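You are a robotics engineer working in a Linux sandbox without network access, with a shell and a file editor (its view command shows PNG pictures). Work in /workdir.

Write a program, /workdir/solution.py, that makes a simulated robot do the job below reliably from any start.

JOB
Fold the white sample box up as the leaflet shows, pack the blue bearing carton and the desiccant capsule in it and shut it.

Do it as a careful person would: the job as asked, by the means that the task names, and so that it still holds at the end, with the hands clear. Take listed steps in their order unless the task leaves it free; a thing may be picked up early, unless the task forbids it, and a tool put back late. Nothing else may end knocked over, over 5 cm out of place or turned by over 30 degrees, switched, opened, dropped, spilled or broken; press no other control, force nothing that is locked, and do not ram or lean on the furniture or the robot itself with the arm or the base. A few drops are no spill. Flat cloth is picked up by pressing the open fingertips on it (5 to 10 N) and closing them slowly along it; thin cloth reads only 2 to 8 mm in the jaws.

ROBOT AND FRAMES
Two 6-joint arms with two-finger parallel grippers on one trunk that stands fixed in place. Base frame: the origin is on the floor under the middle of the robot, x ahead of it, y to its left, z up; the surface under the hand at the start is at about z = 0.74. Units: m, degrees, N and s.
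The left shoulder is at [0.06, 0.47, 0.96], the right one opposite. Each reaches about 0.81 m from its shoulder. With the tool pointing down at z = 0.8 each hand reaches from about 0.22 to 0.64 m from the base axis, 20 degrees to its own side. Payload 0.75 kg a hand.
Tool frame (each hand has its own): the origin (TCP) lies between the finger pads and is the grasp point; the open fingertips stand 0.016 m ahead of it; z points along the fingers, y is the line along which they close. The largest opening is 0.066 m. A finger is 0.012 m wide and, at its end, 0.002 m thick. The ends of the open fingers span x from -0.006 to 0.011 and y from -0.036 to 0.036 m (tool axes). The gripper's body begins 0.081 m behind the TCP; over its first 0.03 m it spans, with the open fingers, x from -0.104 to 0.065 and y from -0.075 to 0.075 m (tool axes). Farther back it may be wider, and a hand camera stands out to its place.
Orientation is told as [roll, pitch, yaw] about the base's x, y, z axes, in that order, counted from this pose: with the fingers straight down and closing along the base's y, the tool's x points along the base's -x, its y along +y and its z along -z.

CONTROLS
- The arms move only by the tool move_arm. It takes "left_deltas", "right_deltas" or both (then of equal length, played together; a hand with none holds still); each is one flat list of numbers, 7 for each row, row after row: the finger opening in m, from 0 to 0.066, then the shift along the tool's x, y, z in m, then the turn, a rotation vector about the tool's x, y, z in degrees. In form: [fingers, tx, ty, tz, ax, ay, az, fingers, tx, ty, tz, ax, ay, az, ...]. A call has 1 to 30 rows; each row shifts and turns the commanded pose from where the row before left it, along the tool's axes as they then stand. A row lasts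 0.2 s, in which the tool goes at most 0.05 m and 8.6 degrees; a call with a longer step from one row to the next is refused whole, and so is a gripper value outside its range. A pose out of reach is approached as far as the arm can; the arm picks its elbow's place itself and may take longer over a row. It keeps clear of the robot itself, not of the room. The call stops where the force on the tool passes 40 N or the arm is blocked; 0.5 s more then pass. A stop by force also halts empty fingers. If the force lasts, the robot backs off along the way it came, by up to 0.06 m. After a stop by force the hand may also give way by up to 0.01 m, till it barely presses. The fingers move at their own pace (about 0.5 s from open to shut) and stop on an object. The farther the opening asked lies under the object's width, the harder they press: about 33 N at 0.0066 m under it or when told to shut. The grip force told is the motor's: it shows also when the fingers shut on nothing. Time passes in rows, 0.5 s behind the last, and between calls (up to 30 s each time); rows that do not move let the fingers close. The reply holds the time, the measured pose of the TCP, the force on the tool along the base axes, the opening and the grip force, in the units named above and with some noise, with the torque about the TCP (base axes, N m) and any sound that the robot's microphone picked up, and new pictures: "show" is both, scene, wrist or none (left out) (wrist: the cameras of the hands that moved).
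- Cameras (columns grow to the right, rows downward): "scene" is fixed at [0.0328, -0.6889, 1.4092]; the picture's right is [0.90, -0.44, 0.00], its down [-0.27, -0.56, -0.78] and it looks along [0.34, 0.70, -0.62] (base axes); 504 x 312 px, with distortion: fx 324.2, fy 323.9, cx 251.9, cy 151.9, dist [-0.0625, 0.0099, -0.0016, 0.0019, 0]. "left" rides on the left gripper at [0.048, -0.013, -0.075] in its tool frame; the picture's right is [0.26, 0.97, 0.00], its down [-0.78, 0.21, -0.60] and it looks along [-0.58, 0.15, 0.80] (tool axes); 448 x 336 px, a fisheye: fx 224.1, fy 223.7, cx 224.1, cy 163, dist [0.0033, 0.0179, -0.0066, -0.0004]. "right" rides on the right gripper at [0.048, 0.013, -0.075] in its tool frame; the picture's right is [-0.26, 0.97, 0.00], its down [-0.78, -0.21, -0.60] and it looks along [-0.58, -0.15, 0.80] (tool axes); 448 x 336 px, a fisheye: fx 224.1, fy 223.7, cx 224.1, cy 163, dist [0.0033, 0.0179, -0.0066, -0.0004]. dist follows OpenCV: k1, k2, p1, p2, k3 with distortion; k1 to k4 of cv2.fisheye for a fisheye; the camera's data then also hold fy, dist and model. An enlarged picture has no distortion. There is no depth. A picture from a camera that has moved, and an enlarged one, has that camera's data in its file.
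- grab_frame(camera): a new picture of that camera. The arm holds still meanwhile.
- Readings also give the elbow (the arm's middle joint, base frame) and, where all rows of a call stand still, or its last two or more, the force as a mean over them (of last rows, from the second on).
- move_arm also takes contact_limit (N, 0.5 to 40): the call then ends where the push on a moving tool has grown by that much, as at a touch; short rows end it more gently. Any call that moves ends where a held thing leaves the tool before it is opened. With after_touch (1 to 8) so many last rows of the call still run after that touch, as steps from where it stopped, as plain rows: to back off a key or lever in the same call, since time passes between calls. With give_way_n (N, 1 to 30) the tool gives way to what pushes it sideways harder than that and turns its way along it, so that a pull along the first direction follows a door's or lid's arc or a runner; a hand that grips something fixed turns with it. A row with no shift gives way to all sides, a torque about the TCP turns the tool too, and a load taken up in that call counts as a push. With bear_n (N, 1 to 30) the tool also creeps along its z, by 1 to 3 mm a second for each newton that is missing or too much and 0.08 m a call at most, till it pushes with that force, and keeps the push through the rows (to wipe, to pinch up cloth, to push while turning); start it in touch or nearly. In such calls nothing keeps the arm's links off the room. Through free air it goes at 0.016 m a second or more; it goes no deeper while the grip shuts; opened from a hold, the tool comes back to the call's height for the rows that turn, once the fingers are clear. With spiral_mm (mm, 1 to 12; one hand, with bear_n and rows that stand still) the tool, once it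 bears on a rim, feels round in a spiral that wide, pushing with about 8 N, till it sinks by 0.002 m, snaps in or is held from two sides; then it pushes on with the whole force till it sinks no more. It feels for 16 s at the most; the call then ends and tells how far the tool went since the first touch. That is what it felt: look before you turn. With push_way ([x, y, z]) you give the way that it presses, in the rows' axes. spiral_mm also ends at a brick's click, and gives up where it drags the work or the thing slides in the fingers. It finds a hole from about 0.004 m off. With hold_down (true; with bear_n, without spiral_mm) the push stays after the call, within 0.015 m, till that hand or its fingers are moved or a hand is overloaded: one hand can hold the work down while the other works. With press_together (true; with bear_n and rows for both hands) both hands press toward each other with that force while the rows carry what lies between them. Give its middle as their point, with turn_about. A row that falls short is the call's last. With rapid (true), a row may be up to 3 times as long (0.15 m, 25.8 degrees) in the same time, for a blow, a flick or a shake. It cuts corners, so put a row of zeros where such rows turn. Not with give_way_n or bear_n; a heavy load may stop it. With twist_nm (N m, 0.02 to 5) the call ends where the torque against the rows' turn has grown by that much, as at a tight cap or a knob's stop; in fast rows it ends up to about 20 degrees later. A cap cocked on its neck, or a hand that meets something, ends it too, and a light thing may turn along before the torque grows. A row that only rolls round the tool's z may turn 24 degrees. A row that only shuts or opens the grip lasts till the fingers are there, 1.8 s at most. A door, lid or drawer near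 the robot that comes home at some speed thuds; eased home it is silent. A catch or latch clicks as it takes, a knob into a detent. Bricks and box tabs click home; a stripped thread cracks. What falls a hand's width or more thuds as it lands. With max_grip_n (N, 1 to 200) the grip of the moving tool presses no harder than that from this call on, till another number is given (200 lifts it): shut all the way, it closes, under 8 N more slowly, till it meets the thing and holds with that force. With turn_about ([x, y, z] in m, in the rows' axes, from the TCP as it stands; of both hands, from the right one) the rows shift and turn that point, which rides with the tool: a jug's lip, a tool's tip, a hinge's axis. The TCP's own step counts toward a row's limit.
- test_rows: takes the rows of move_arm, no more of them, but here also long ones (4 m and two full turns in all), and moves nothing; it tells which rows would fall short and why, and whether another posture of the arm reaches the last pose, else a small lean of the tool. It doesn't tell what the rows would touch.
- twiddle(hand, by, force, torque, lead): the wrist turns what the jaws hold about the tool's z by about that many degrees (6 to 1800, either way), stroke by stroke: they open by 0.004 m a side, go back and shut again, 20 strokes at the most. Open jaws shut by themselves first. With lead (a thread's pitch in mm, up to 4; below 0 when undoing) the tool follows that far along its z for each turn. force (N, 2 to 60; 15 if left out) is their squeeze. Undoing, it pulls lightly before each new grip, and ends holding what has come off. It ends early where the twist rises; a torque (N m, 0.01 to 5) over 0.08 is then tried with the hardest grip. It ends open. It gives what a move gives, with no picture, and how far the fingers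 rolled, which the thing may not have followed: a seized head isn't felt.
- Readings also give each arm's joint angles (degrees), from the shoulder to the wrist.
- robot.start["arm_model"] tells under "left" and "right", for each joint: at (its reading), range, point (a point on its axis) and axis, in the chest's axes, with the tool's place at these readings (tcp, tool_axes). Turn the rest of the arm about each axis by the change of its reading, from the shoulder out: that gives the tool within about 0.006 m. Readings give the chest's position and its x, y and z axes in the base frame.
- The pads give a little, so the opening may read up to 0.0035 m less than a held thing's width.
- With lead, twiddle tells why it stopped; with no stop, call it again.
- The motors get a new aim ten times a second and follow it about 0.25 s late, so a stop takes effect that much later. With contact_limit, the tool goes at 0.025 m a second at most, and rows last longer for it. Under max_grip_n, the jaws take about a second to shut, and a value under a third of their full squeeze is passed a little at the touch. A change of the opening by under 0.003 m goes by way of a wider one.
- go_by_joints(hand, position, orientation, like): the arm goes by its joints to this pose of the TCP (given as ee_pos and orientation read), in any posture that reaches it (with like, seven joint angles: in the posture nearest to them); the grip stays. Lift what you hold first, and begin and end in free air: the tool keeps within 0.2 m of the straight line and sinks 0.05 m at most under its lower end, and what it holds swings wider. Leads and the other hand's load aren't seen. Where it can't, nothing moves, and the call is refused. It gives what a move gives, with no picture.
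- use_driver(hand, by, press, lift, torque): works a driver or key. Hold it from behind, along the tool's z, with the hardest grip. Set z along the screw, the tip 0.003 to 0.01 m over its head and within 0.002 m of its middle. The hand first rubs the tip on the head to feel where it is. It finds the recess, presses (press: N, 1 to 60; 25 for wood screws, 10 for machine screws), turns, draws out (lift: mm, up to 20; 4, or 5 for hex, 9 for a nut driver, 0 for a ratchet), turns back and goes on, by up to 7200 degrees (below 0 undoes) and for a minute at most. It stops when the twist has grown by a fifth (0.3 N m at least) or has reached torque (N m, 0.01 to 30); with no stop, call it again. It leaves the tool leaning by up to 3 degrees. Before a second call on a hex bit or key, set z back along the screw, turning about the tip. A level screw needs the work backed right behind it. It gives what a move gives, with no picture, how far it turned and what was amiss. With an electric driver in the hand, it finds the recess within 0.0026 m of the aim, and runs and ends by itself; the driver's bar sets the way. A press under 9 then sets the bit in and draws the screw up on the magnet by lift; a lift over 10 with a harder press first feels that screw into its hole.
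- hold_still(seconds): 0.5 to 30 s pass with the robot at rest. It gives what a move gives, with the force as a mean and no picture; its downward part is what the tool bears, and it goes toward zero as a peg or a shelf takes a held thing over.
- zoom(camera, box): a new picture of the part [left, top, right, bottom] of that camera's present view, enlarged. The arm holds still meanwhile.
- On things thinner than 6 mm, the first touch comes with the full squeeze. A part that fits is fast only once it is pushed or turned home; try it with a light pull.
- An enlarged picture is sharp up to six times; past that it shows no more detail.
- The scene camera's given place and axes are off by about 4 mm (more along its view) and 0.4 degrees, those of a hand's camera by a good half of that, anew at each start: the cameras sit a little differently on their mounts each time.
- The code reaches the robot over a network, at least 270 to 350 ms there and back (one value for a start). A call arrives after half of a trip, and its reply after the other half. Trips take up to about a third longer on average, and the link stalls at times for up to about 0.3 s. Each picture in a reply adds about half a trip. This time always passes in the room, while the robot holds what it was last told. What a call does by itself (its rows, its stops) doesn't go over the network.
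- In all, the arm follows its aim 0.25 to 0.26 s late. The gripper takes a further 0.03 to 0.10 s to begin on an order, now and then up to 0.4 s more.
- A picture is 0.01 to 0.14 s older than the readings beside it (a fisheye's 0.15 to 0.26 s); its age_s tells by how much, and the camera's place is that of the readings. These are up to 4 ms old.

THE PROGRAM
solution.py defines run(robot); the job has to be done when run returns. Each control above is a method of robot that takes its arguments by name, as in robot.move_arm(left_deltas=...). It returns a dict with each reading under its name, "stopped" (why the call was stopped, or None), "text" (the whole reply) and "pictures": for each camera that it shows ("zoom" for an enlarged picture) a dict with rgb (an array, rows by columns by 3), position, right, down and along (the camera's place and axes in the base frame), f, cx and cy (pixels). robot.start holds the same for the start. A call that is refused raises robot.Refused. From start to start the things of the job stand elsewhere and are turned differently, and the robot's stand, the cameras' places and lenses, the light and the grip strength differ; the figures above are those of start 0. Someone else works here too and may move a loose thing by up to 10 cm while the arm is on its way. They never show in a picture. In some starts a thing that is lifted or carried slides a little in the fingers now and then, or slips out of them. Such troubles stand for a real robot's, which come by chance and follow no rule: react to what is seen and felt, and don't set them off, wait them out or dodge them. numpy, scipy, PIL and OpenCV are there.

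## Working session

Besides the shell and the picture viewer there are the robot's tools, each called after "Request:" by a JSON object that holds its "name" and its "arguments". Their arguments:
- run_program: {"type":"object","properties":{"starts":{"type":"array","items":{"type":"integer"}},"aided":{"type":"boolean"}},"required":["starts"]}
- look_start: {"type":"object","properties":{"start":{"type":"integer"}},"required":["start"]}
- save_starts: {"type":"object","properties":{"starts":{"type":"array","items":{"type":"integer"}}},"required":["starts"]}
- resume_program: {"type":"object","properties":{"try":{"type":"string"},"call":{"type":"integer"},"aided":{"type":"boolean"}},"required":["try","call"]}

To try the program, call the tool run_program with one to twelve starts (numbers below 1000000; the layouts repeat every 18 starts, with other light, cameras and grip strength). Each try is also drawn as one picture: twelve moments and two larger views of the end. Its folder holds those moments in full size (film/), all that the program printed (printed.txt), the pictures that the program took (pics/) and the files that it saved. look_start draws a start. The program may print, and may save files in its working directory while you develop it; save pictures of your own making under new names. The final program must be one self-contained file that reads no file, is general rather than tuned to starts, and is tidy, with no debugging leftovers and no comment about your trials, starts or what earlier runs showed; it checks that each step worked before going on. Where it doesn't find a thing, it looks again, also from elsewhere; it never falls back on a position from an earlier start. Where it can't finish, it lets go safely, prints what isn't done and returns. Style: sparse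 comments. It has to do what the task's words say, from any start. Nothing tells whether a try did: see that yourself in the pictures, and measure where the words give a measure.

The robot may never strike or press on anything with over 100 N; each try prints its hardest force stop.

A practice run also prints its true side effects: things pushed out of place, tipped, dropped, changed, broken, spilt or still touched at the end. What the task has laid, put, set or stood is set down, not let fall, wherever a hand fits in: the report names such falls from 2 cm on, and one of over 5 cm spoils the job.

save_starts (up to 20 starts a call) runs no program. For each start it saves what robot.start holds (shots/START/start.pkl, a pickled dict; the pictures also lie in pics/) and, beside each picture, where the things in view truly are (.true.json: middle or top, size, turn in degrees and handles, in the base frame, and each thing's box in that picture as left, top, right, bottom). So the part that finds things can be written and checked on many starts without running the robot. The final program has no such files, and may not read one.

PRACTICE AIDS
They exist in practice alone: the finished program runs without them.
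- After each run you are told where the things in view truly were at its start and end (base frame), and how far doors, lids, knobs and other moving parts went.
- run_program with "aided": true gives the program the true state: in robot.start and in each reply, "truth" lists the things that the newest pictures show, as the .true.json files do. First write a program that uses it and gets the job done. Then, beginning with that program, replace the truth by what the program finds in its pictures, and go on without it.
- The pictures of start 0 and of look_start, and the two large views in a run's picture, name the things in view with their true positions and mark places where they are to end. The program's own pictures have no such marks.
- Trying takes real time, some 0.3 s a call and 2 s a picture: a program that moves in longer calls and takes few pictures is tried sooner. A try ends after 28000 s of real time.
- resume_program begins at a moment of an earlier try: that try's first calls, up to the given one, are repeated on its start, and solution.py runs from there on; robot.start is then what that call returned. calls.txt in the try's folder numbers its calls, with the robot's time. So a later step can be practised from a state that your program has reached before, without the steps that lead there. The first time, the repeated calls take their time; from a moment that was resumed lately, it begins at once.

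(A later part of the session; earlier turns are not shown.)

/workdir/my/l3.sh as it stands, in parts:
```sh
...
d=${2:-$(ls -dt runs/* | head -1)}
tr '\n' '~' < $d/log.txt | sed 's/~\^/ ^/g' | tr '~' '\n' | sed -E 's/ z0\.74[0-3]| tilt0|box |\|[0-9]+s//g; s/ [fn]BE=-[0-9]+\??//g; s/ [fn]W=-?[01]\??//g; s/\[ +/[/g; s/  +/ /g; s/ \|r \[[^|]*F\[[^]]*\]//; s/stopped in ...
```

```bash
cd /workdir; awk '/CHECKPOINT place/{f=1} f' runs/094_start2/log.txt | tr '\n' '~' | sed 's/~\^/ ^/g' | tr '~' '\n' | sed -E 's/ z0\.74[01]| tilt0|box |\|[0-9]+s//g; s/\[ +/[/g; s/  +/ /g; s/stopped in (row [0-9]+)[^:]*: (the [a-z]+).*/STOP \1 \2/' | grep -v '>go' | cut -c1-210 | head -48
```

```text
CHECKPOINT place call 118
crease_side>hold [121] 0.338 -0.076 z0.751 1.7 tilt4 near=-7 nFE=1 |l*[-107 22 2] e[-1 2 -1] g0 F[-2 3 22] |r [94 -7 13] e[-4 -2 -5] g66 F[-3 -3 4] 
sides_up>crease_side [122] 0.339 -0.076 z0.746 1.7 tilt1 B=-1 near=-9 nFE=2 |l [-107 22 2] e[-1 2 -1] g0 F[-2 5 24] |r*[92 -7 4] e[-0 -2 0] g66 F[17 10 1] 
sides_up>crease_side [123] 0.338 -0.076 z0.747 1.7 tilt1 B=-1 near=-12 nFE=2 |l*[-107 22 2] e[-1 2 -1] g0 F[-3 -2 23] |r*[91 -7 4] e[-1 -2 1] g66 F[17 1 -1] 
sides_up>crease_side [124] 0.307 -0.073 z0.780 0.5 tilt31 far=12 near=-25 nFE=1 nBE=1 |l [-118 30 -17] e[-12 10 -20] g0 F[-6 -0 8] |r*[31 9 90] e[-32 14 -16] g66 F[17 16 -7] 
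sides_up>crease_side [125] 0.316 -0.074 z0.759 0.0 tilt13 near=-37 nFE=1 |l*[-123 31 -20] e[-17 11 -23] g0 F[-5 3 6] |r*[97 -4 36] e[-3 1 -7] g66 F[1 2 -7] 
sides_up>crease_side [126] 0.320 -0.074 z0.742 0.0 near=-19 nFE=1 |l*[-108 24 21] e[-2 4 -7] g0 F[2 -6 -8] |r [98 -4 38] e[-2 2 -6] g66 F[5 4 -6] 
slide>drag [134] 0.320 -0.074 0.0 near=-19 nFE=1 |l*[-2 140 3] e[-2 -0 0] g0 F[-3 6 15] |r*[-0 -61 3] e[-0 -1 -0] g0 F[-1 -1 14] 
slide>drag [135] 0.320 -0.073 0.0 near=-15 nFE=1 |l*[15 133 3] e[-7 -4 0] g0 F[-3 2 13] |r*[0 -60 3] e[-19 3 -0] g0 F[-22 -15 27] 
slide>drag [136] 0.321 -0.073 z0.742 0.5 near=-15 nFE=1 |l*[23 133 3] e[-19 -2 0] g0 F[6 -5 -0] |r*[2 -57 4] e[-37 8 1] g0 F[3 4 -0] STOP row 2 the force
back_off>let_go [139] 0.321 -0.074 z0.742 0.0 near=-15 nFE=1 |l*[18 144 81] e[2 -0 -0] g0 F[1 -1 -7] |r [2 -57 4] e[0 0 0] g0 F[-2 -3 -1] 
back_off>let_go [140] 0.321 -0.074 z0.742 0.0 near=-15 nFE=1 |l [18 143 82] e[2 -1 1] g0 F[1 -2 -7] |r*[3 -68 83] e[-0 -0 -0] g0 F[-0 1 -8] 
slide>drag [148] 0.321 -0.074 z0.742 0.0 near=-15 nFE=1 |l*[0 140 3] e[0 0 0] g0 F[-1 1 18] |r*[0 -61 3] e[0 -1 0] g0 F[3 2 17] 
slide>drag [149] 0.321 -0.074 z0.742 0.0 near=-12 nFE=1 |l*[8 133 3] e[-13 -4 0] g0 F[-11 12 21] |r*[1 -60 3] e[-18 3 -0] g0 F[-18 -11 23] 
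slide>drag [150] 0.343 -0.076 1.7 nFE=1 nBE=1 |l*[30 129 3] e[-12 -5 -0] g0 F[-12 10 19] |r*[25 -63 3] e[-12 3 -0] g0 F[-13 -6 19] 
slide>drag [151] 0.342 -0.074 z0.743 1.7 tilt1 near=-8 nFE=1 nBE=1 |l*[27 131 27] e[-4 1 -6] g0 F[0 -0 -7] |r*[21 -66 30] e[-3 -3 -3] g0 F[-1 -0 -8] 
crease_side>hold [159] 0.341 -0.074 z0.747 1.7 tilt1 B=-1 near=-15 nFE=1 nBE=1 |l*[-107 20 3] e[-1 0 -0] g0 F[-3 5 22] |r [95 -6 13] e[-3 -1 -5] g66 F[-3 -3 3] 
sides_up>crease_side [160] 0.341 -0.074 z0.747 1.7 tilt1 B=-1 near=-16 nFE=2 nBE=1 |l [-107 20 3] e[-1 0 -0] g0 F[-4 6 21] |r*[91 -5 4] e[-1 -0 0] g66 F[18 11 1] 
sides_up>crease_side [161] 0.326 -0.071 z0.749 2.9 tilt3 F=1 I=1 B=-2 far=-2 fFE=2 near=-45 nFE=1 nBE=2 |l*[-119 24 -9] e[-13 4 -12] g0 F[-5 -2 8] |r*[77 2 5] e[-15 7 2] g66 F[5 -3 2] 
sides_up>crease_side [162] 0.308 -0.070 z0.782 1.8 tilt31 F=1 I=1 B=-1 far=10 fFE=1 near=-25 nFE=1 nBE=1 |l [-121 29 -17] e[-15 9 -20] g0 F[-8 -2 9] |r*[30 10 91] e[-33 15 -14] g66 F[17 16 -6] 
sides_up>crease_side [163] 0.317 -0.071 z0.759 1.0 tilt12 I=1 B=-1 fFE=1 near=-42 nFE=1 nBE=1 |l*[-122 30 -18] e[-16 10 -21] g0 F[-5 -1 6] |r*[98 -6 36] e[-2 -1 -7] g66 F[-0 2 -7] 
sides_up>crease_side [164] 0.321 -0.071 z0.742 1.1 I=1 near=-24 nFE=1 nBE=1 |l*[-108 26 21] e[-2 6 -7] g0 F[0 -2 -8] |r [98 -6 37] e[-2 -1 -6] g66 F[2 2 -5] 
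slide>drag [172] 0.321 -0.071 z0.742 1.1 near=-18 nFE=1 nBE=1 |l*[-2 138 4] e[-2 -2 1] g0 F[2 -3 13] |r*[0 -62 4] e[0 -2 1] g0 F[1 2 15] 
slide>drag [173] 0.327 -0.072 z0.742 1.1 I=1 near=-1 nFE=1 nBE=3 |l*[11 130 3] e[-12 -3 0] g0 F[-8 9 18] |r*[7 -63 3] e[-10 3 -0] g0 F[-11 -5 19] 
slide>drag [174] 0.340 -0.075 0.6 I=1 nFE=1 nBE=1 |l*[24 127 3] e[-13 -3 -0] g0 F[-11 12 18] |r*[19 -67 3] e[-10 3 -0] g0 F[-13 -7 18] 
slide>drag [175] 0.339 -0.074 z0.743 0.6 tilt1 near=-10 nFE=1 nBE=1 |l*[21 129 30] e[-3 2 -3] g0 F[1 -3 -8] |r*[16 -69 31] e[-3 -2 -2] g0 F[0 1 -8] 
crease_side>hold [183] 0.336 -0.074 z0.753 0.6 tilt1 B=-2 near=-28 nFE=1 nBE=1 |l*[-108 21 0] e[-2 1 -3] g0 F[0 -4 16] |r [96 -8 12] e[-3 -3 -7] g66 F[-5 -4 4] 
sides_up>crease_side [184] 0.335 -0.074 z0.748 0.6 tilt2 B=-1 near=-32 nFE=1 nBE=1 |l [-109 21 -0] e[-3 1 -3] g0 F[1 -5 16] |r*[91 -7 4] e[-2 -2 0] g66 F[19 10 -0] 
sides_up>crease_side [185] 0.318 -0.067 z0.745 1.5 tilt2 F=1 I=1 B=-2 far=-3 near=-52 nFE=1 nBE=1 |l*[-119 30 -15] e[-13 10 -18] g0 F[-10 5 8] |r*[72 6 5] e[-21 11 2] g66 F[7 -0 3] 
sides_up>crease_side [186] 0.306 -0.069 z0.779 -0.5 tilt31 far=12 near=-25 nFE=1 nBE=1 |l [-118 31 -17] e[-12 11 -20] g0 F[-9 4 9] |r*[32 9 92] e[-31 14 -13] g66 F[17 15 -8] 
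sides_up>crease_side [187] 0.316 -0.068 z0.760 0.0 tilt14 far=1 near=-39 nFE=1 nBE=1 |l*[-120 31 -18] e[-14 11 -21] g0 F[-2 -2 6] |r*[98 -8 39] e[-2 -3 -4] g66 F[1 1 -7] 
sides_up>crease_side [188] 0.319 -0.069 z0.742 0.0 near=-24 nFE=1 nBE=1 |l*[-109 24 19] e[-3 4 -9] g0 F[-0 -2 -7] |r [99 -8 40] e[-2 -3 -4] g66 F[1 2 -7] 
slide>drag [196] 0.319 -0.069 0.0 near=-24 nFE=1 nBE=1 |l*[-1 140 3] e[-1 0 0] g0 F[-5 8 17] |r*[0 -61 3] e[0 -1 -0] g0 F[0 -1 14] 
slide>drag [197] 0.321 -0.069 z0.742 0.0 I=1 near=-20 nFE=1 nBE=1 |l*[8 132 3] e[-14 -1 -0] g0 F[-16 19 25] |r*[2 -61 3] e[-19 6 -0] g0 F[-19 -9 22] 
slide>drag [198] 0.347 -0.078 -0.5 I=1 nFE=1 nBE=1 |l*[34 123 3] e[-8 -3 -0] g0 F[-11 12 19] |r*[29 -69 3] e[-11 5 -0] g0 F[-13 -7 18] 
slide>drag [199] 0.346 -0.077 z0.744 0.0 tilt1 F=-1 I=1 near=-10 nFE=1 nBE=1 |l*[32 123 30] e[-2 -0 -3] g0 F[1 -4 -9] |r*[26 -72 31] e[-2 -2 -2] g0 F[1 1 -8] 
crease_side>hold [207] 0.347 -0.077 z0.743 0.0 tilt1 I=1 near=-6 nFE=1 nBE=1 |l*[-107 20 4] e[-1 0 1] g0 F[-1 3 23] |r [95 -5 12] e[-3 0 -6] g66 F[1 1 3] 
sides_up>crease_side [208] 0.347 -0.077 z0.743 0.0 tilt1 I=1 near=-6 nFE=2 nBE=1 |l [-107 20 4] e[-1 0 1] g0 F[2 -3 22] |r*[93 -6 4] e[1 -1 0] g66 F[20 12 -1] 
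sides_up>crease_side [209] 0.345 -0.078 z0.746 -0.6 tilt2 I=1 near=-17 nFE=3 nBE=1 |l*[-108 20 4] e[-2 0 1] g0 F[-5 0 27] |r*[91 -7 4] e[-1 -2 1] g66 F[23 8 -0] 
sides_up>crease_side [210] 0.308 -0.071 z0.781 1.1 tilt31 I=1 far=8 fFE=1 near=-24 nFE=1 nBE=1 |l [-124 25 -14] e[-18 5 -17] g0 F[-8 -1 11] |r*[28 11 92] e[-35 16 -14] g66 F[16 16 -6] 
sides_up>crease_side [211] 0.316 -0.072 z0.758 0.0 tilt13 I=1 fFE=1 near=-41 nFE=1 nBE=1 |l*[-126 26 -16] e[-20 6 -19] g0 F[-5 -2 7] |r*[99 -8 37] e[-1 -3 -7] g66 F[1 1 -7] 
sides_up>crease_side [212] 0.320 -0.072 z0.742 0.0 I=1 near=-24 nFE=1 nBE=1 |l*[-107 24 21] e[-1 4 -7] g0 F[0 -2 -6] |r [100 -7 38] e[-1 -2 -5] g66 F[0 1 -7] 
slide>drag [220] 0.320 -0.072 0.0 near=-23 nFE=1 nBE=1 |l*[-1 141 4] e[-1 1 1] g0 F[-0 -0 14] |r*[-1 -60 3] e[-1 -0 0] g0 F[-2 -2 13] 
slide>drag [221] 0.320 -0.072 0.0 near=-21 nFE=1 nBE=1 |l*[15 132 3] e[-7 -3 0] g0 F[-4 1 10] |r*[-0 -59 3] e[-20 5 -0] g0 F[-20 -14 26] 
slide>drag [222] 0.320 -0.072 z0.742 0.0 near=-19 nFE=1 nBE=1 |l*[24 132 4] e[-19 1 1] g0 F[5 -6 -0] |r*[1 -57 4] e[-38 12 1] g0 F[4 4 -1] STOP row 3 the force
back_off>let_go [225] 0.320 -0.072 z0.742 0.0 near=-19 nFE=1 nBE=1 |l*[17 143 84] e[1 -0 2] g0 F[1 -1 -7] |r [2 -56 4] e[0 1 0] g0 F[-2 -1 2] 
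back_off>let_go [226] 0.320 -0.072 z0.742 0.0 near=-19 nFE=1 nBE=1 |l [17 142 85] e[1 -1 3] g0 F[0 -2 -7] |r*[3 -66 81] e[-0 1 -2] g0 F[0 -0 -8] 
slide>drag [234] 0.320 -0.072 0.0 near=-19 nFE=1 nBE=1 |l*[-0 140 3] e[-0 -0 0] g0 F[-2 1 14] |r*[0 -59 3] e[0 1 -0] g0 F[5 4 16] 
```

View /workdir/runs/094_start2/film.png

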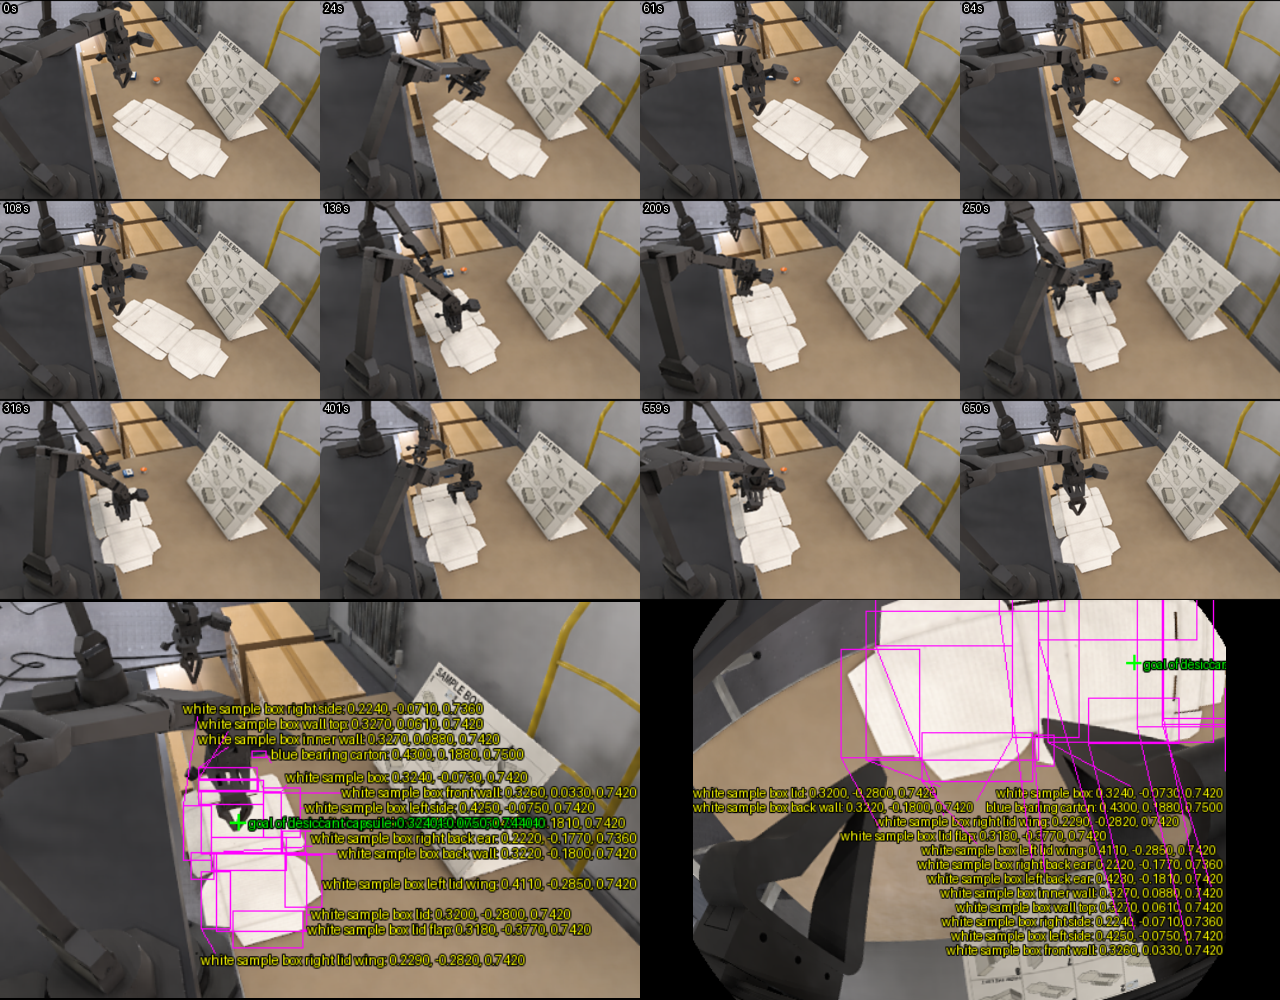

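```bash
cd /workdir && wc -l src/*.py && cat src/60_job.py
```

```text
  109 src/10_kin.py
  112 src/20_model.py
  228 src/30_cam.py
   33 src/35_hand.py
  155 src/40_robot.py
  333 src/50_track.py
   88 src/55_items.py
  402 src/60_job.py
  424 src/70_plan.py
 1884 total


# ---------------------------------------------------------------- folding

SIDES = {"far": 1, "near": -1}
OWN_SIDE = {"left": 1, "right": -1}
SIDE_HINGE, SIDE_WIDTH = 76.5, 48.7
FOOT = vec(81.6, 1.4)
HOLD = 14.0


def arc(first, last, step=15.0):
    return np.linspace(first, last, int(np.ceil(abs(last - first) / step)) + 1)


def cos(a):
    return np.cos(a * DEG)


def sin(a):
    return np.sin(a * DEG)


def way(a):
    return vec(cos(a), sin(a))


class Folder:
    """The moves that fold the box."""

    def __init__(self, robot):
        self.rig = Rig(robot)
        self.box = None

    def at(self, p, R, gap=0.0, finger=None, force=(0, 0, 0)):
        """A pose in the box frame (mm). With finger, p is for the fingertip that lies toward that direction."""
        p = vec(*p)
        if finger is not None:
            p = p - R[:, 1] * np.sign(R[:, 1] @ finger) * gap / 2
        if p[2] - abs(R[2, 1]) * gap / 2 < -2:
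            raise Trouble("a fingertip would be under the table")
        return Pose(self.box.at(*p), self.box.R @ R, gap * MM, self.box.R @ vec(*force))

    def move(self, hand, path, **how):
        return self.rig.move(**how, **{hand: path})

    def go(self, hand, pose, height=90):
        """Up, across and down to a pose, with the fingertips at least that many mm over the table on the way."""
        here = self.rig.arms[hand].goal.but(force=np.zeros(3))
        near = np.linalg.norm((here.p - pose.p)[:2]) < 0.03 and np.linalg.norm(rotvec(here.R @ pose.R.T)) < 20 * DEG
        z = max(TABLE + height * MM * (not near), min(here.p[2], pose.p[2]))
        rise, over = [q.shifted(EZ * max(0, z - q.p[2])) for q in (here, pose)]
        arm = self.rig.arms[hand]
        midway = rise.toward(over, 0.5).but(R=forward(hand, (arm.joints(rise) + arm.joints(over)) / 2)[1])
        self.move(hand, [here, rise, midway, over, pose], free=True)

    def stand_by(self, hand):
        s = OWN_SIDE[hand]
        self.go(hand, Pose((0.3, s * 0.27, TABLE + 0.2), aim(0), OPEN))

    def hold(self, hand, pose):
        """Comes down on the box with shut fingers and presses it on the table."""
        touch, here = pose.but(force=np.zeros(3)), self.rig.arms[hand].goal
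        if np.linalg.norm(here.p - pose.p) < 0.03:
            self.move(hand, [here.but(force=np.zeros(3)).shifted(EZ * 0.008), touch.shifted(EZ * 0.01)], step=10)
        else:
            self.go(hand, touch.shifted(EZ * 0.015))
        self.move(hand, [touch, pose], step=5)

    def drag(self, x, y, yaw, check):
        """Slides the blank with a finger of each hand pressed on it, till the one that trails has come far enough."""
        start, goal = vec(self.box.x, self.box.y, self.box.yaw), vec(x, y, yaw * DEG)
        back = -105 if self.box.x > 0.33 else -60

        def fingers(t, z=3, force=0.0):
            box = Box(*start + (goal - start) * t)
            left, right = box.at(0, 140, z), box.at(0, back, z)
            out = (left - SHOULDER["left"])[:2]
            lean = unit(out) * np.interp(np.linalg.norm(out), [0.55, 0.75], [18, 48])
            return {"left": Pose(left, aim(90, *lean), 0, -EZ * force), "right": Pose(right, aim(0, 0, 15), 0, -EZ * force)}

        for hand, pose in fingers(0, 18).items():
            self.go(hand, pose)
        check()
        self.rig.move(step=5, **{h: [fingers(0)[h], fingers(0, force=7)[h]] for h in HANDS})
        began = {h: arm.pose.p for h, arm in self.rig.arms.items()}
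        ways = {h: fingers(1)[h].p - fingers(0)[h].p for h in HANDS}
        longest = max(map(np.linalg.norm, ways.values()))
        sent = come = 0.0
        while (1 - come) * longest > 0.002 and (sent - come) * longest < 0.035:
            stages = [fingers(t, force=7) for t in np.linspace(sent, sent + 1 - come, 5)[1:]]
            self.rig.move(step=7, turn=3, rest=1, **{h: [stage[h] for stage in stages] for h in HANDS})
            sent += 1 - come
            come = min((self.rig.arms[h].pose.p - began[h]) @ way / (way @ way)
                       for h, way in ways.items() if np.linalg.norm(way) > longest / 2)
        eased = {h: arm.goal.but(p=np.r_[arm.pose.p[:2], arm.goal.p[2]]) for h, arm in self.rig.arms.items()}
        self.rig.move(step=10, **{h: [p, p.but(force=np.zeros(3)).shifted(EZ * 0.03)] for h, p in eased.items()})
        self.box.x, self.box.y, self.box.yaw = goal

    def pull(self, x, y, yaw):
        """Slides the box by its rolled front wall."""
        def pose(z, gap):
            return self.at((0, 78.2, z), aim(0), gap)

        self.go("left", pose(62, 36), height=70)
        self.move("left", [pose(22, 36), pose(22, 0)], step=12, rest=1)
        self.box.x, self.box.y, self.box.yaw = x, y, yaw * DEG
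        self.move("left", pose(23, 0), step=12, turn=3, rest=1)
        self.move("left", [pose(23, 30), pose(66, 30)], step=12)

    def beside(self, s, x, y, z, lean=6, push=0.0, lift=0.0, gap=66, away=1):
        """The right hand with its outer finger at a side wall, pushing inward and lifting."""
        return self.at((s * x, y, z), aim(-90, -s * lean, away), gap, s * EX, (-s * push, 0, lift))

    def brace(self, s, y, push=0.0):
        return self.at((-s * 22, y, 3), aim(0, 0, -40), force=(s * push, 0, -HOLD))

    def crease_side(self, side):
        """Lifts the far edge of the blank by friction, with the card behind that side's crease held down."""
        y, edge = -5, SIDE_HINGE + SIDE_WIDTH
        if side == "far":
            hinge, top, push, step = SIDE_HINGE, 40, 10, 3
            held = lambda force: self.brace(1, 25, force / 2)
        else:
            hinge, top, push, step = -SIDE_HINGE, 31, 7, 6
            held = lambda force: self.at((-106, 20, 3), aim(0, -12, -20), force=(force / 3, 0, -12))

        def pose(x, z, push=0.0, lift=0.0):
            return self.beside(1, x, y, z, push=push, lift=lift)

        def on_edge(a, push):
            r = edge - hinge
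            return pose(hinge + r * cos(a) - 0.6, max(0, r * sin(a) - 2), push * cos(a), 100 / r - push * sin(a))

        self.go("right", pose(edge + 6, 15), height=70)
        self.hold("left", held(0))
        self.move("right", [pose(edge + 6, 0), pose(edge + 6, 0, 0, -1.5), pose(edge, 0, 3, -1.5)], step=5)
        ramp = np.linspace(3, push, 4)
        self.rig.move(right=[pose(edge, 0, f, -3) for f in ramp], left=[held(f) for f in ramp])
        self.move("right", [on_edge(a, push) for a in arc(2, top, 7)], step=step)
        self.rig.move(right=[on_edge(a, 2) for a in arc(top, 6, 7)] + [pose(edge + 8, 22), pose(edge + 8, 40)],
                      left=held(0), step=10)
        self.move("left", held(0).but(force=np.zeros(3)).shifted(EZ * 0.025), step=5)

    def raise_side(self, side):
        """Pushes a side wall far past upright, twice: a crease keeps only about half of its bend."""
        s, y, start = SIDES[side], -5, min(self.box.angles[side], 72)

        def on_edge(a, push, clear=0.0):
            below = np.clip(SIDE_WIDTH * sin(a) - 2, 0, 7 + a / 18)
            return self.beside(s, SIDE_HINGE + SIDE_WIDTH * cos(a) - below * 0.2 + clear, y,
                               SIDE_WIDTH * sin(a) - below, push=push * cos(a / 2), lift=push / 3)

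        def on_face(a, push):
            return self.beside(s, SIDE_HINGE + 41 * cos(a) + 1.4 * sin(a), y, 1.4 + 41 * sin(a) - 1.4 * cos(a),
                               np.interp(a, [120, 160], [12, 6]), push * sin(a), push * cos(a), 30,
                               np.interp(a, [120, 150], [8, 15]))

        self.go("right", on_edge(start, 0, 8), height=70)
        self.hold("left", self.brace(s, 25))
        self.move("right", [on_edge(start, 3)] + [on_edge(a, 4) for a in arc(start + 4, 76)], step=5)
        for top, push in ((150, 8), (160, 13)):
            press = [on_face(135 + (top - 135) * t, 3 + (push - 3) * t) for t in np.linspace(0, 1, int(push * 0.7))[1:]]
            self.move("right", [on_face(a, 3) for a in arc(85, 135)] + press, step=8, rest=1)
            self.move("right", [on_face(a, 0) for a in arc(130, 65, 22)], step=12)
        self.move("right", self.beside(s, 105, y, 70, 10, gap=30))
        self.box.angles[side] = 85

    def fold_ear(self, hand, side, end):
        """Sweeps an ear round its crease, nearly onto its side wall, with the outer one of the open fingers."""
        s, e = SIDES[side], 1 if end == "front" else -1
        a = self.box.angles[side]
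        up, inward = vec(s * cos(a), 0, sin(a)), vec(-s * sin(a), 0, cos(a))

        def pose(b, clear=5.0, z=29):
            along, ahead = e * EY * cos(b) + inward * sin(b), unit((inward * cos(b) - e * EY * sin(b)) * vec(1, 1, 0))
            p = vec(s * SIDE_HINGE, e * 78.2, 1.4) + along * 39
            p = p + up * (z - p[2]) / up[2] - ahead * clear
            return self.at(p, aim(90 * e, -s * np.interp(b, [0, 130], [8, -3]), -(16 + 7 * s) if e > 0 else 22), 40, s * EX, ahead * (b > 0))

        start = min(self.box.angles[f"{side} {end} ear"], 45)
        self.go(hand, pose(start, 11 + 20 * cos(a)), height=75)
        self.move(hand, [pose(b) for b in arc(start + 10, 160)], step=8, rest=1)
        back = [pose(b).but(force=np.zeros(3)) for b in arc(135, 55, 20)]
        self.move(hand, back + [back[-1].shifted(EZ * 0.055)], step=15)
        self.box.angles[f"{side} {end} ear"] = 80

    def straighten_side(self, hand, side, y):
        s, a = SIDES[side], self.box.angles[side]

        def pose(x, push=0.0):
            return self.at((s * x, y, 32), aim(90 * np.sign(y), -s * 6, -(16 + 7 * s) * np.sign(y)), 45, s * EX, (-s * push, 0, 0))

        clear = SIDE_HINGE + SIDE_WIDTH * cos(a) + 9
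        self.go(hand, pose(clear), height=75)
        self.move(hand, [pose(81, 2)], step=8, rest=1)
        self.move(hand, [pose(clear - 6), pose(clear - 6).shifted(EZ * 0.05)], step=12)

    def prise(self, end):
        """Lifts an end of the blank by friction on its cut edge, till it stays high enough for a finger to get under."""
        hand, e, edge, r, push, top, tilt = (("left", 1, 185.9, 52, 7, 60, 0) if end == "front" else
                                             ("right", -1, 324.7, 200, 4.5, 38, 1))

        def pose(y, z, push=0.0, lift=0.0, a=0):
            return self.at((0, e * (edge + y), z), aim(0, 0, -e * (10 + a * tilt)), 66, e * EY, (0, -e * push, lift))

        self.go(hand, pose(7, 15), height=75)
        self.move(hand, [pose(7, 0), pose(7, 0, 0, -1.5), pose(0, 0, 3, -1.5)], step=5)
        lifting = [pose(r * cos(a) - r, r * sin(a) - 1.5, push * (1 - a / 105), 50 / r, a) for a in arc(top / 4, top, top / 4)]
        self.move(hand, [pose(0, 0, 4, -1 - push), pose(0, 0, push, -1 - push), pose(0, 3, push)] + lifting, step=4, turn=3)
        self.move(hand, [pose(r * cos(a) - r + out, r * sin(a), a=top) for a, out in ((top * 0.65, 5), (top * 0.55, 35))], step=8)

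    def scoop(self, e, x, y, z, force=(0, 0, 0), yaw=0):
        """An open hand laid low at one end of the box, so that its lower finger is a ramp; y counts outward."""
        return self.at((x, e * y, z), aim(yaw, 0, -54 * e), 66, e * EY, vec(*force) * (1, e, 1))

    def swung(self, e, hinge, a, r, force=0.0):
        return self.scoop(e, 0, hinge + r * cos(a), 1.4 + r * sin(a), (0, -force * sin(a), force * cos(a)))

    def raise_front(self):
        self.go("left", self.scoop(1, 0, 212, 12), height=25)
        self.move("left", [self.scoop(1, 0, y, z, (0, -f, f / 2)) for y, z, f in
                           ((205, 2, 0), (174, 2, 0), (168, 11, 1), (155, 20, 2))], step=5)
        self.move("left", [self.swung(1, 81.6, a, 60, 2) for a in arc(28, 94)], step=8)
        self.move("left", [self.swung(1, 81.6, a, r) for a, r in ((60, 62), (35, 70), (18, 125), (25, 140))], step=15)
        self.box.angles["front"] = 45

    def on(self, panel, p, gap, angles=None, yaw=0, slant=0, force=(0, 0, 0)):
        """The jaws round a panel from the lid's free end; p in mm on the flat blank, the creases at those angles."""
        R, t = self.box.copy(angles).frames()[panel]
        return Pose(t + R @ vec(*p) * MM, R @ rz(slant * DEG) @ aim(yaw, 0, 90), gap * MM, R @ vec(*force))

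    def raise_back(self):
        def held(back, lid, gap=0, y=-268, pull=0.0):
            return self.on("lid", (0, y, 0), gap, {"back": back, "lid": lid}, force=(0, -pull, 0))

        self.go("right", self.scoop(-1, 0, 350, 12), height=25)
        self.move("right", [self.scoop(-1, 0, 300, 12), self.swung(-1, 81.6, 15, 200), self.swung(-1, 81.6, 30, 187)], step=12)
        self.move("right", [held(15, 22, 30), held(15, 22)], step=12, rest=1)
        self.move("right", [held(a, np.interp(a, [15, 60], [22, 4]), pull=3) for a in arc(25, 92)], step=15, rest=1)
        self.move("right", [held(a, 4) for a in arc(80, 40)] + [held(40, 4, 45), held(40, 4, 45, -345)], step=20)
        self.box.angles.update(back=40, lid=5)

    def fold_wing(self, side):
        """Takes a wing by its corner and turns it as far as the finger on its inside allows."""
        s, wing, start = SIDES[side], side + " wing", self.box.angles[side + " wing"]
        slant = 15 + 5 * s

        def held(a, gap=0, out=0):
            return self.on(wing, (s * (100 + out * sin(slant)), -250 - out * cos(slant), 0), gap, {wing: a}, 90 + 90 * s, slant * s)

        self.go("right", held(start, 50, 45), height=200)
        self.move("right", [held(start, 50), held(start)], step=15, rest=1)
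        self.move("right", [held(a) for a in arc(start + 10, 122 + slant)], step=10, rest=1)
        self.move("right", [held(a) for a in arc(120, 65)] + [held(65, 20), held(65, 20, 45)], step=15)
        self.box.angles[wing] = 68

    def flatten_wing(self, side):
        """With one finger behind the lid, wipes the wing inward with the other and pinches it flat."""
        s, wing = SIDES[side], side + " wing"

        def pose(a, y=-250, clear=0.0, shut=False):
            behind = np.interp(a, [45, 90, 135, 180], [12, 11, 7.5, 1.4]) + clear
            x, z = vec(71.9, 0) + 29 * way(a) + behind * way(a - 90)
            gap = max(z, 4) + 2
            return self.on("lid", (s * x, y, gap / 2 - 2), 0 if shut else gap, force=(-2 * s * sin(a) * (not clear), 0, 0))

        start = self.box.angles[wing]
        self.go("right", pose(start, -295, 10).but(gap=0.05), height=150)
        self.move("right", [pose(start, clear=10).but(gap=0.05), pose(start, clear=5)], step=15)
        self.move("right", [pose(a) for a in arc(start + 10, 160)] + [pose(175, shut=True)], step=6, rest=3)
        self.move("right", [pose(a, clear=2) for a in arc(150, 70, 20)] + [pose(70, -295, 5)], step=15)
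        self.box.angles[wing] = 90

    def fold_flap(self):
        def held(a, gap=0, out=0):
            lowered = {n: self.box.angles[n] * np.interp(a, [0, 100], [1, 0.6]) for n in ("back", "lid")}
            return self.on("flap", (0, -297 - out, 0), gap, lowered | {"flap": a})

        start = self.box.angles["flap"]
        self.go("right", held(start, 50, 45), height=200)
        self.move("right", [held(start, 50), held(start)], step=15, rest=1)
        self.move("right", [held(a) for a in arc(start + 10, 115)], step=12, rest=1)
        self.move("right", [held(a) for a in arc(100, 50)] + [held(50, 30), held(50, 30, 55)], step=15)
        self.box.angles["flap"] = 55

    def crease_top(self):
        """Clamps the inner wall together with the wall's top, so that only the crease below them can take the bend."""
        def held(wall, heading, gap=0, out=0, push=0.0):
            tip = FOOT + 49.1 * way(wall) + (out - 1) * way(heading)
            return self.at((0, *tip), aim(0, 0, heading - 90), gap, force=(0, *way(heading) * -push))

        wall = self.box.angles["front"]
        heading = np.clip(wall + self.box.angles["top"] + self.box.angles["inner"] - 15, 60, 112)
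        self.go("left", held(wall, heading, 60, 72), height=90)
        self.move("left", [held(wall, heading, 60, 10)] + [held(wall, heading, gap) for gap in (50, 50, 30, 12, 0)], step=10, rest=2)
        twist = ([held(wall + (4 - wall) * t, heading + (106 - heading) * t, 0, 2 * t, 2 + 4 * t) for t in np.linspace(0, 1, 6)[1:]]
                 + [held(4, a, 0, 2, 7) for a in (110, 114, 117)])
        self.move("left", list(filter(self.rig.left.reaches, twist)), step=5, turn=4, rest=1)
        self.move("left", [held(a, 104, 0, 3) for a in (20, 35, 50)] + [held(50, 104, 24, out) for out in (3, 65)], step=12)
        self.box.angles.update(front=28, top=50, inner=min(self.box.angles["inner"], 30))

    def roll_front(self):
        """Folds the wall's top and the inner wall down with one finger while the other keeps the front wall upright."""
        def by_front(wall, gap=66, out=0):
            tip = FOOT + 36 * way(wall) + 1.4 * way(wall - 90) + out * way(34)
            return self.at((0, *(tip - gap / 2 * way(-56))), aim(0, 0, -56), gap, force=(0, -1.5 * (not out), 0))

        def jaws(heading, r, lean, wall, inward, down):
            """One fingertip on the inner wall, r mm from its crease; the other just outside the front wall."""
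            top = wall + np.interp(heading - wall, [0, 30, 65, 115, 170], [0, 12, 40, 85, 85])
            tip = FOOT + 49.1 * way(wall) + 6.7 * way(top) + r * way(heading) + 1.4 * way(heading - 90)
            outer = way(min(wall, 88) - 90)
            gap = min(66, ((FOOT - tip) @ outer + 1.4) / (way(-lean) @ outer))
            return self.at((0, *(tip + way(-lean) * gap / 2)), aim(0, 0, -lean), gap, force=(0, -inward, -down))

        under = np.clip(1.35 * self.box.angles["front"] - 24, 3, 60)
        self.go("left", by_front(under, out=65), height=75)
        self.move("left", [by_front(under, out=5)] + [by_front(a) for a in arc(under, 88)], step=10)
        # Pressed close to the two creases, the card bends at the upper one; pressed far out, at the inner one.
        self.move("left", [by_front(88, gap) for gap in (56, 46, 38)] + [jaws(165, 12, 46, 90, 1, 8), jaws(190, 12, 42, 90, 1, 9)],
                  step=3.5, turn=3)
        self.move("left", [jaws(182, 28, 30, 88, 1, 3), jaws(185, 42, 20, 88, 1, 3), jaws(203, 42, 12, 88, 1, 3),
                           jaws(222, 42, 5, 89, 0, 3), jaws(240, 43, 0, 90, 0, 3)], step=4, turn=3)

    def pinch_front(self):
        """Squeezes the inner wall home by its lower edge, then works it down till its tabs click in their slots."""
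        def pose(gap, z, down=0.0):
            return self.at((0, 83.5 - max(gap, 10) / 2, z), aim(0), gap, force=(0, 0, -down))

        for down in (3, 7, 0):
            self.move("left", [pose(29, 5, down)] * 3 + [pose(gap, 6) for gap in (24, 20, 15, 0)], step=4, rest=2)
            if self.rig.left.gap < 0.012:
                break
        else:
            self.move("left", [self.at((0, 72, z), aim(0), 66) for z in (10, 10, 10, 60)], step=10)
            self.box.angles.update(front=52, top=45, inner=45)
            raise Trouble("the inner wall does not come home")
        for down in (16, 20, 20):
            self.move("left", [pose(13, 6), pose(13, 19), pose(13, 17)] + [pose(0, 17)] * 3 + [pose(0, 17, down)] * 3
                      + [pose(7, 17, 10)] * 3, step=5)
            if self.rig.clicks >= 2:
                break
        self.move("left", [self.at((0, 78, z), aim(0), 26) for z in (10, 66)], step=15)
        self.box.angles.update(front=90, top=80, inner=100)

    def seat_tabs(self):
        def pose(z, force=0.0):
            return self.at((0, 76.5, z), aim(90), force=(0, 0, -force))

        self.go("left", pose(62), height=66)
        self.move("left", [pose(53)] + [pose(52, f) for f in arc(3, 18, 2.5)], step=4, rest=1)
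        self.move("left", [pose(52), pose(70)], step=10)
        self.box.angles.update(top=90, inner=90)

    def behind_lid(self, back, lid, u, force=(0, 0)):
        """The right hand's upper finger on the outside of the lid, u mm from its crease; the lower one behind the box."""
        tip = (FOOT + 49.1 * way(back) + u * way(back + lid) + 1.4 * way(back + lid - 90)) * (-1, 1)
        lean = min(54, np.arccos(np.clip((tip[0] + 84.5) / 62, 0, 1)) / DEG)
        return self.at((0, *(tip - 31 * way(lean))), aim(0, 0, lean), 62, force=(0, *force))

    def pushing_lid(self, back, lid, u, more=0.0):
        force = (110 / u if lid > 25 else 110 / (u + 49)) + more
        return self.behind_lid(back, lid, u, force * vec(sin(back + lid), cos(back + lid)))

    def lower_lid(self):
        back, lid = self.box.angles["back"], self.box.angles["lid"]
        self.hold("left", self.at((0, 77, 52), aim(0, 0, -40), force=(0, -1, -10)))
        self.go("right", self.behind_lid(back - 8, lid, 195), height=200)
        rising = [self.pushing_lid(back + (90 - back) * t, lid + max(22 - lid, 0) * t, u)
                  for t, u in ((0.18, 125), (0.5, 100), (0.74, 75), (1, 55))]
        self.move("right", [self.behind_lid(back - 5, lid, 140)] + rising, step=12)
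        self.move("right", [self.pushing_lid(90, a, 52) for a in arc(max(lid, 22), 42, 10)], step=5, turn=3, rest=1)
        self.box.angles.update(back=90, lid=42)

    def tuck_flap(self):
        """A fingertip on the flap's face bends it in and goes down with it, while the right hand lowers the lid."""
        def on_flap(lid, flap, clear=0.0):
            R, t = self.box.copy({"back": 90, "lid": lid, "flap": flap}).frames()["flap"]
            push = 0 if clear else np.interp(flap, [50, 110], [0.5, 3])
            return Pose(t + R @ vec(0, -310, -3.5 - clear) * MM, self.box.R @ aim(0, 0, -45), 0, R @ EZ * push)

        lean = aim(0, 0, -45)
        self.move("left", [self.at((0, 77, 54), lean), self.at((0, 105, 75), lean), self.at((0, 105, 165), lean),
                           on_flap(42, 52, 14)], step=20)
        stages = ((43, 55, 0), (46, 75, 0), (51, 92, 1), (58, 101, 2), (67, 103, 3))
        self.rig.move(left=[on_flap(lid, flap) for lid, flap, _ in stages],
                      right=[self.pushing_lid(90, lid + 1, 52, more) for lid, _, more in stages], step=4, turn=2)
        self.rig.move(left=[on_flap(74, 101), on_flap(79, 98)],
                      right=[self.pushing_lid(90, a, 52, more) for a, more in ((76, 4), (80, 3))], step=3, turn=2, rest=1)
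        self.move("left", [self.at((0, 90, 64), lean), self.at((0, 95, 100), lean)], step=6)
        self.box.angles.update(lid=88, flap=90)

    def press_lid(self):
        """One finger presses the lid down till the other meets the top of the front wall."""
        def pose(z, force=0.0):
            return self.at((0, 61, z), aim(0), 32, force=(0, 0, -force))

        self.move("left", [pose(100), pose(75, 1), pose(52, 5)], step=5, rest=2)
        here = self.rig.right.goal.but(force=np.zeros(3))
        self.move("right", [here.shifted(self.box.R @ vec(0, -0.02, 0.02)), here.shifted(self.box.R @ vec(0, -0.05, 0.08))], step=10)
        self.move("left", [pose(60), pose(110)], step=6)
```

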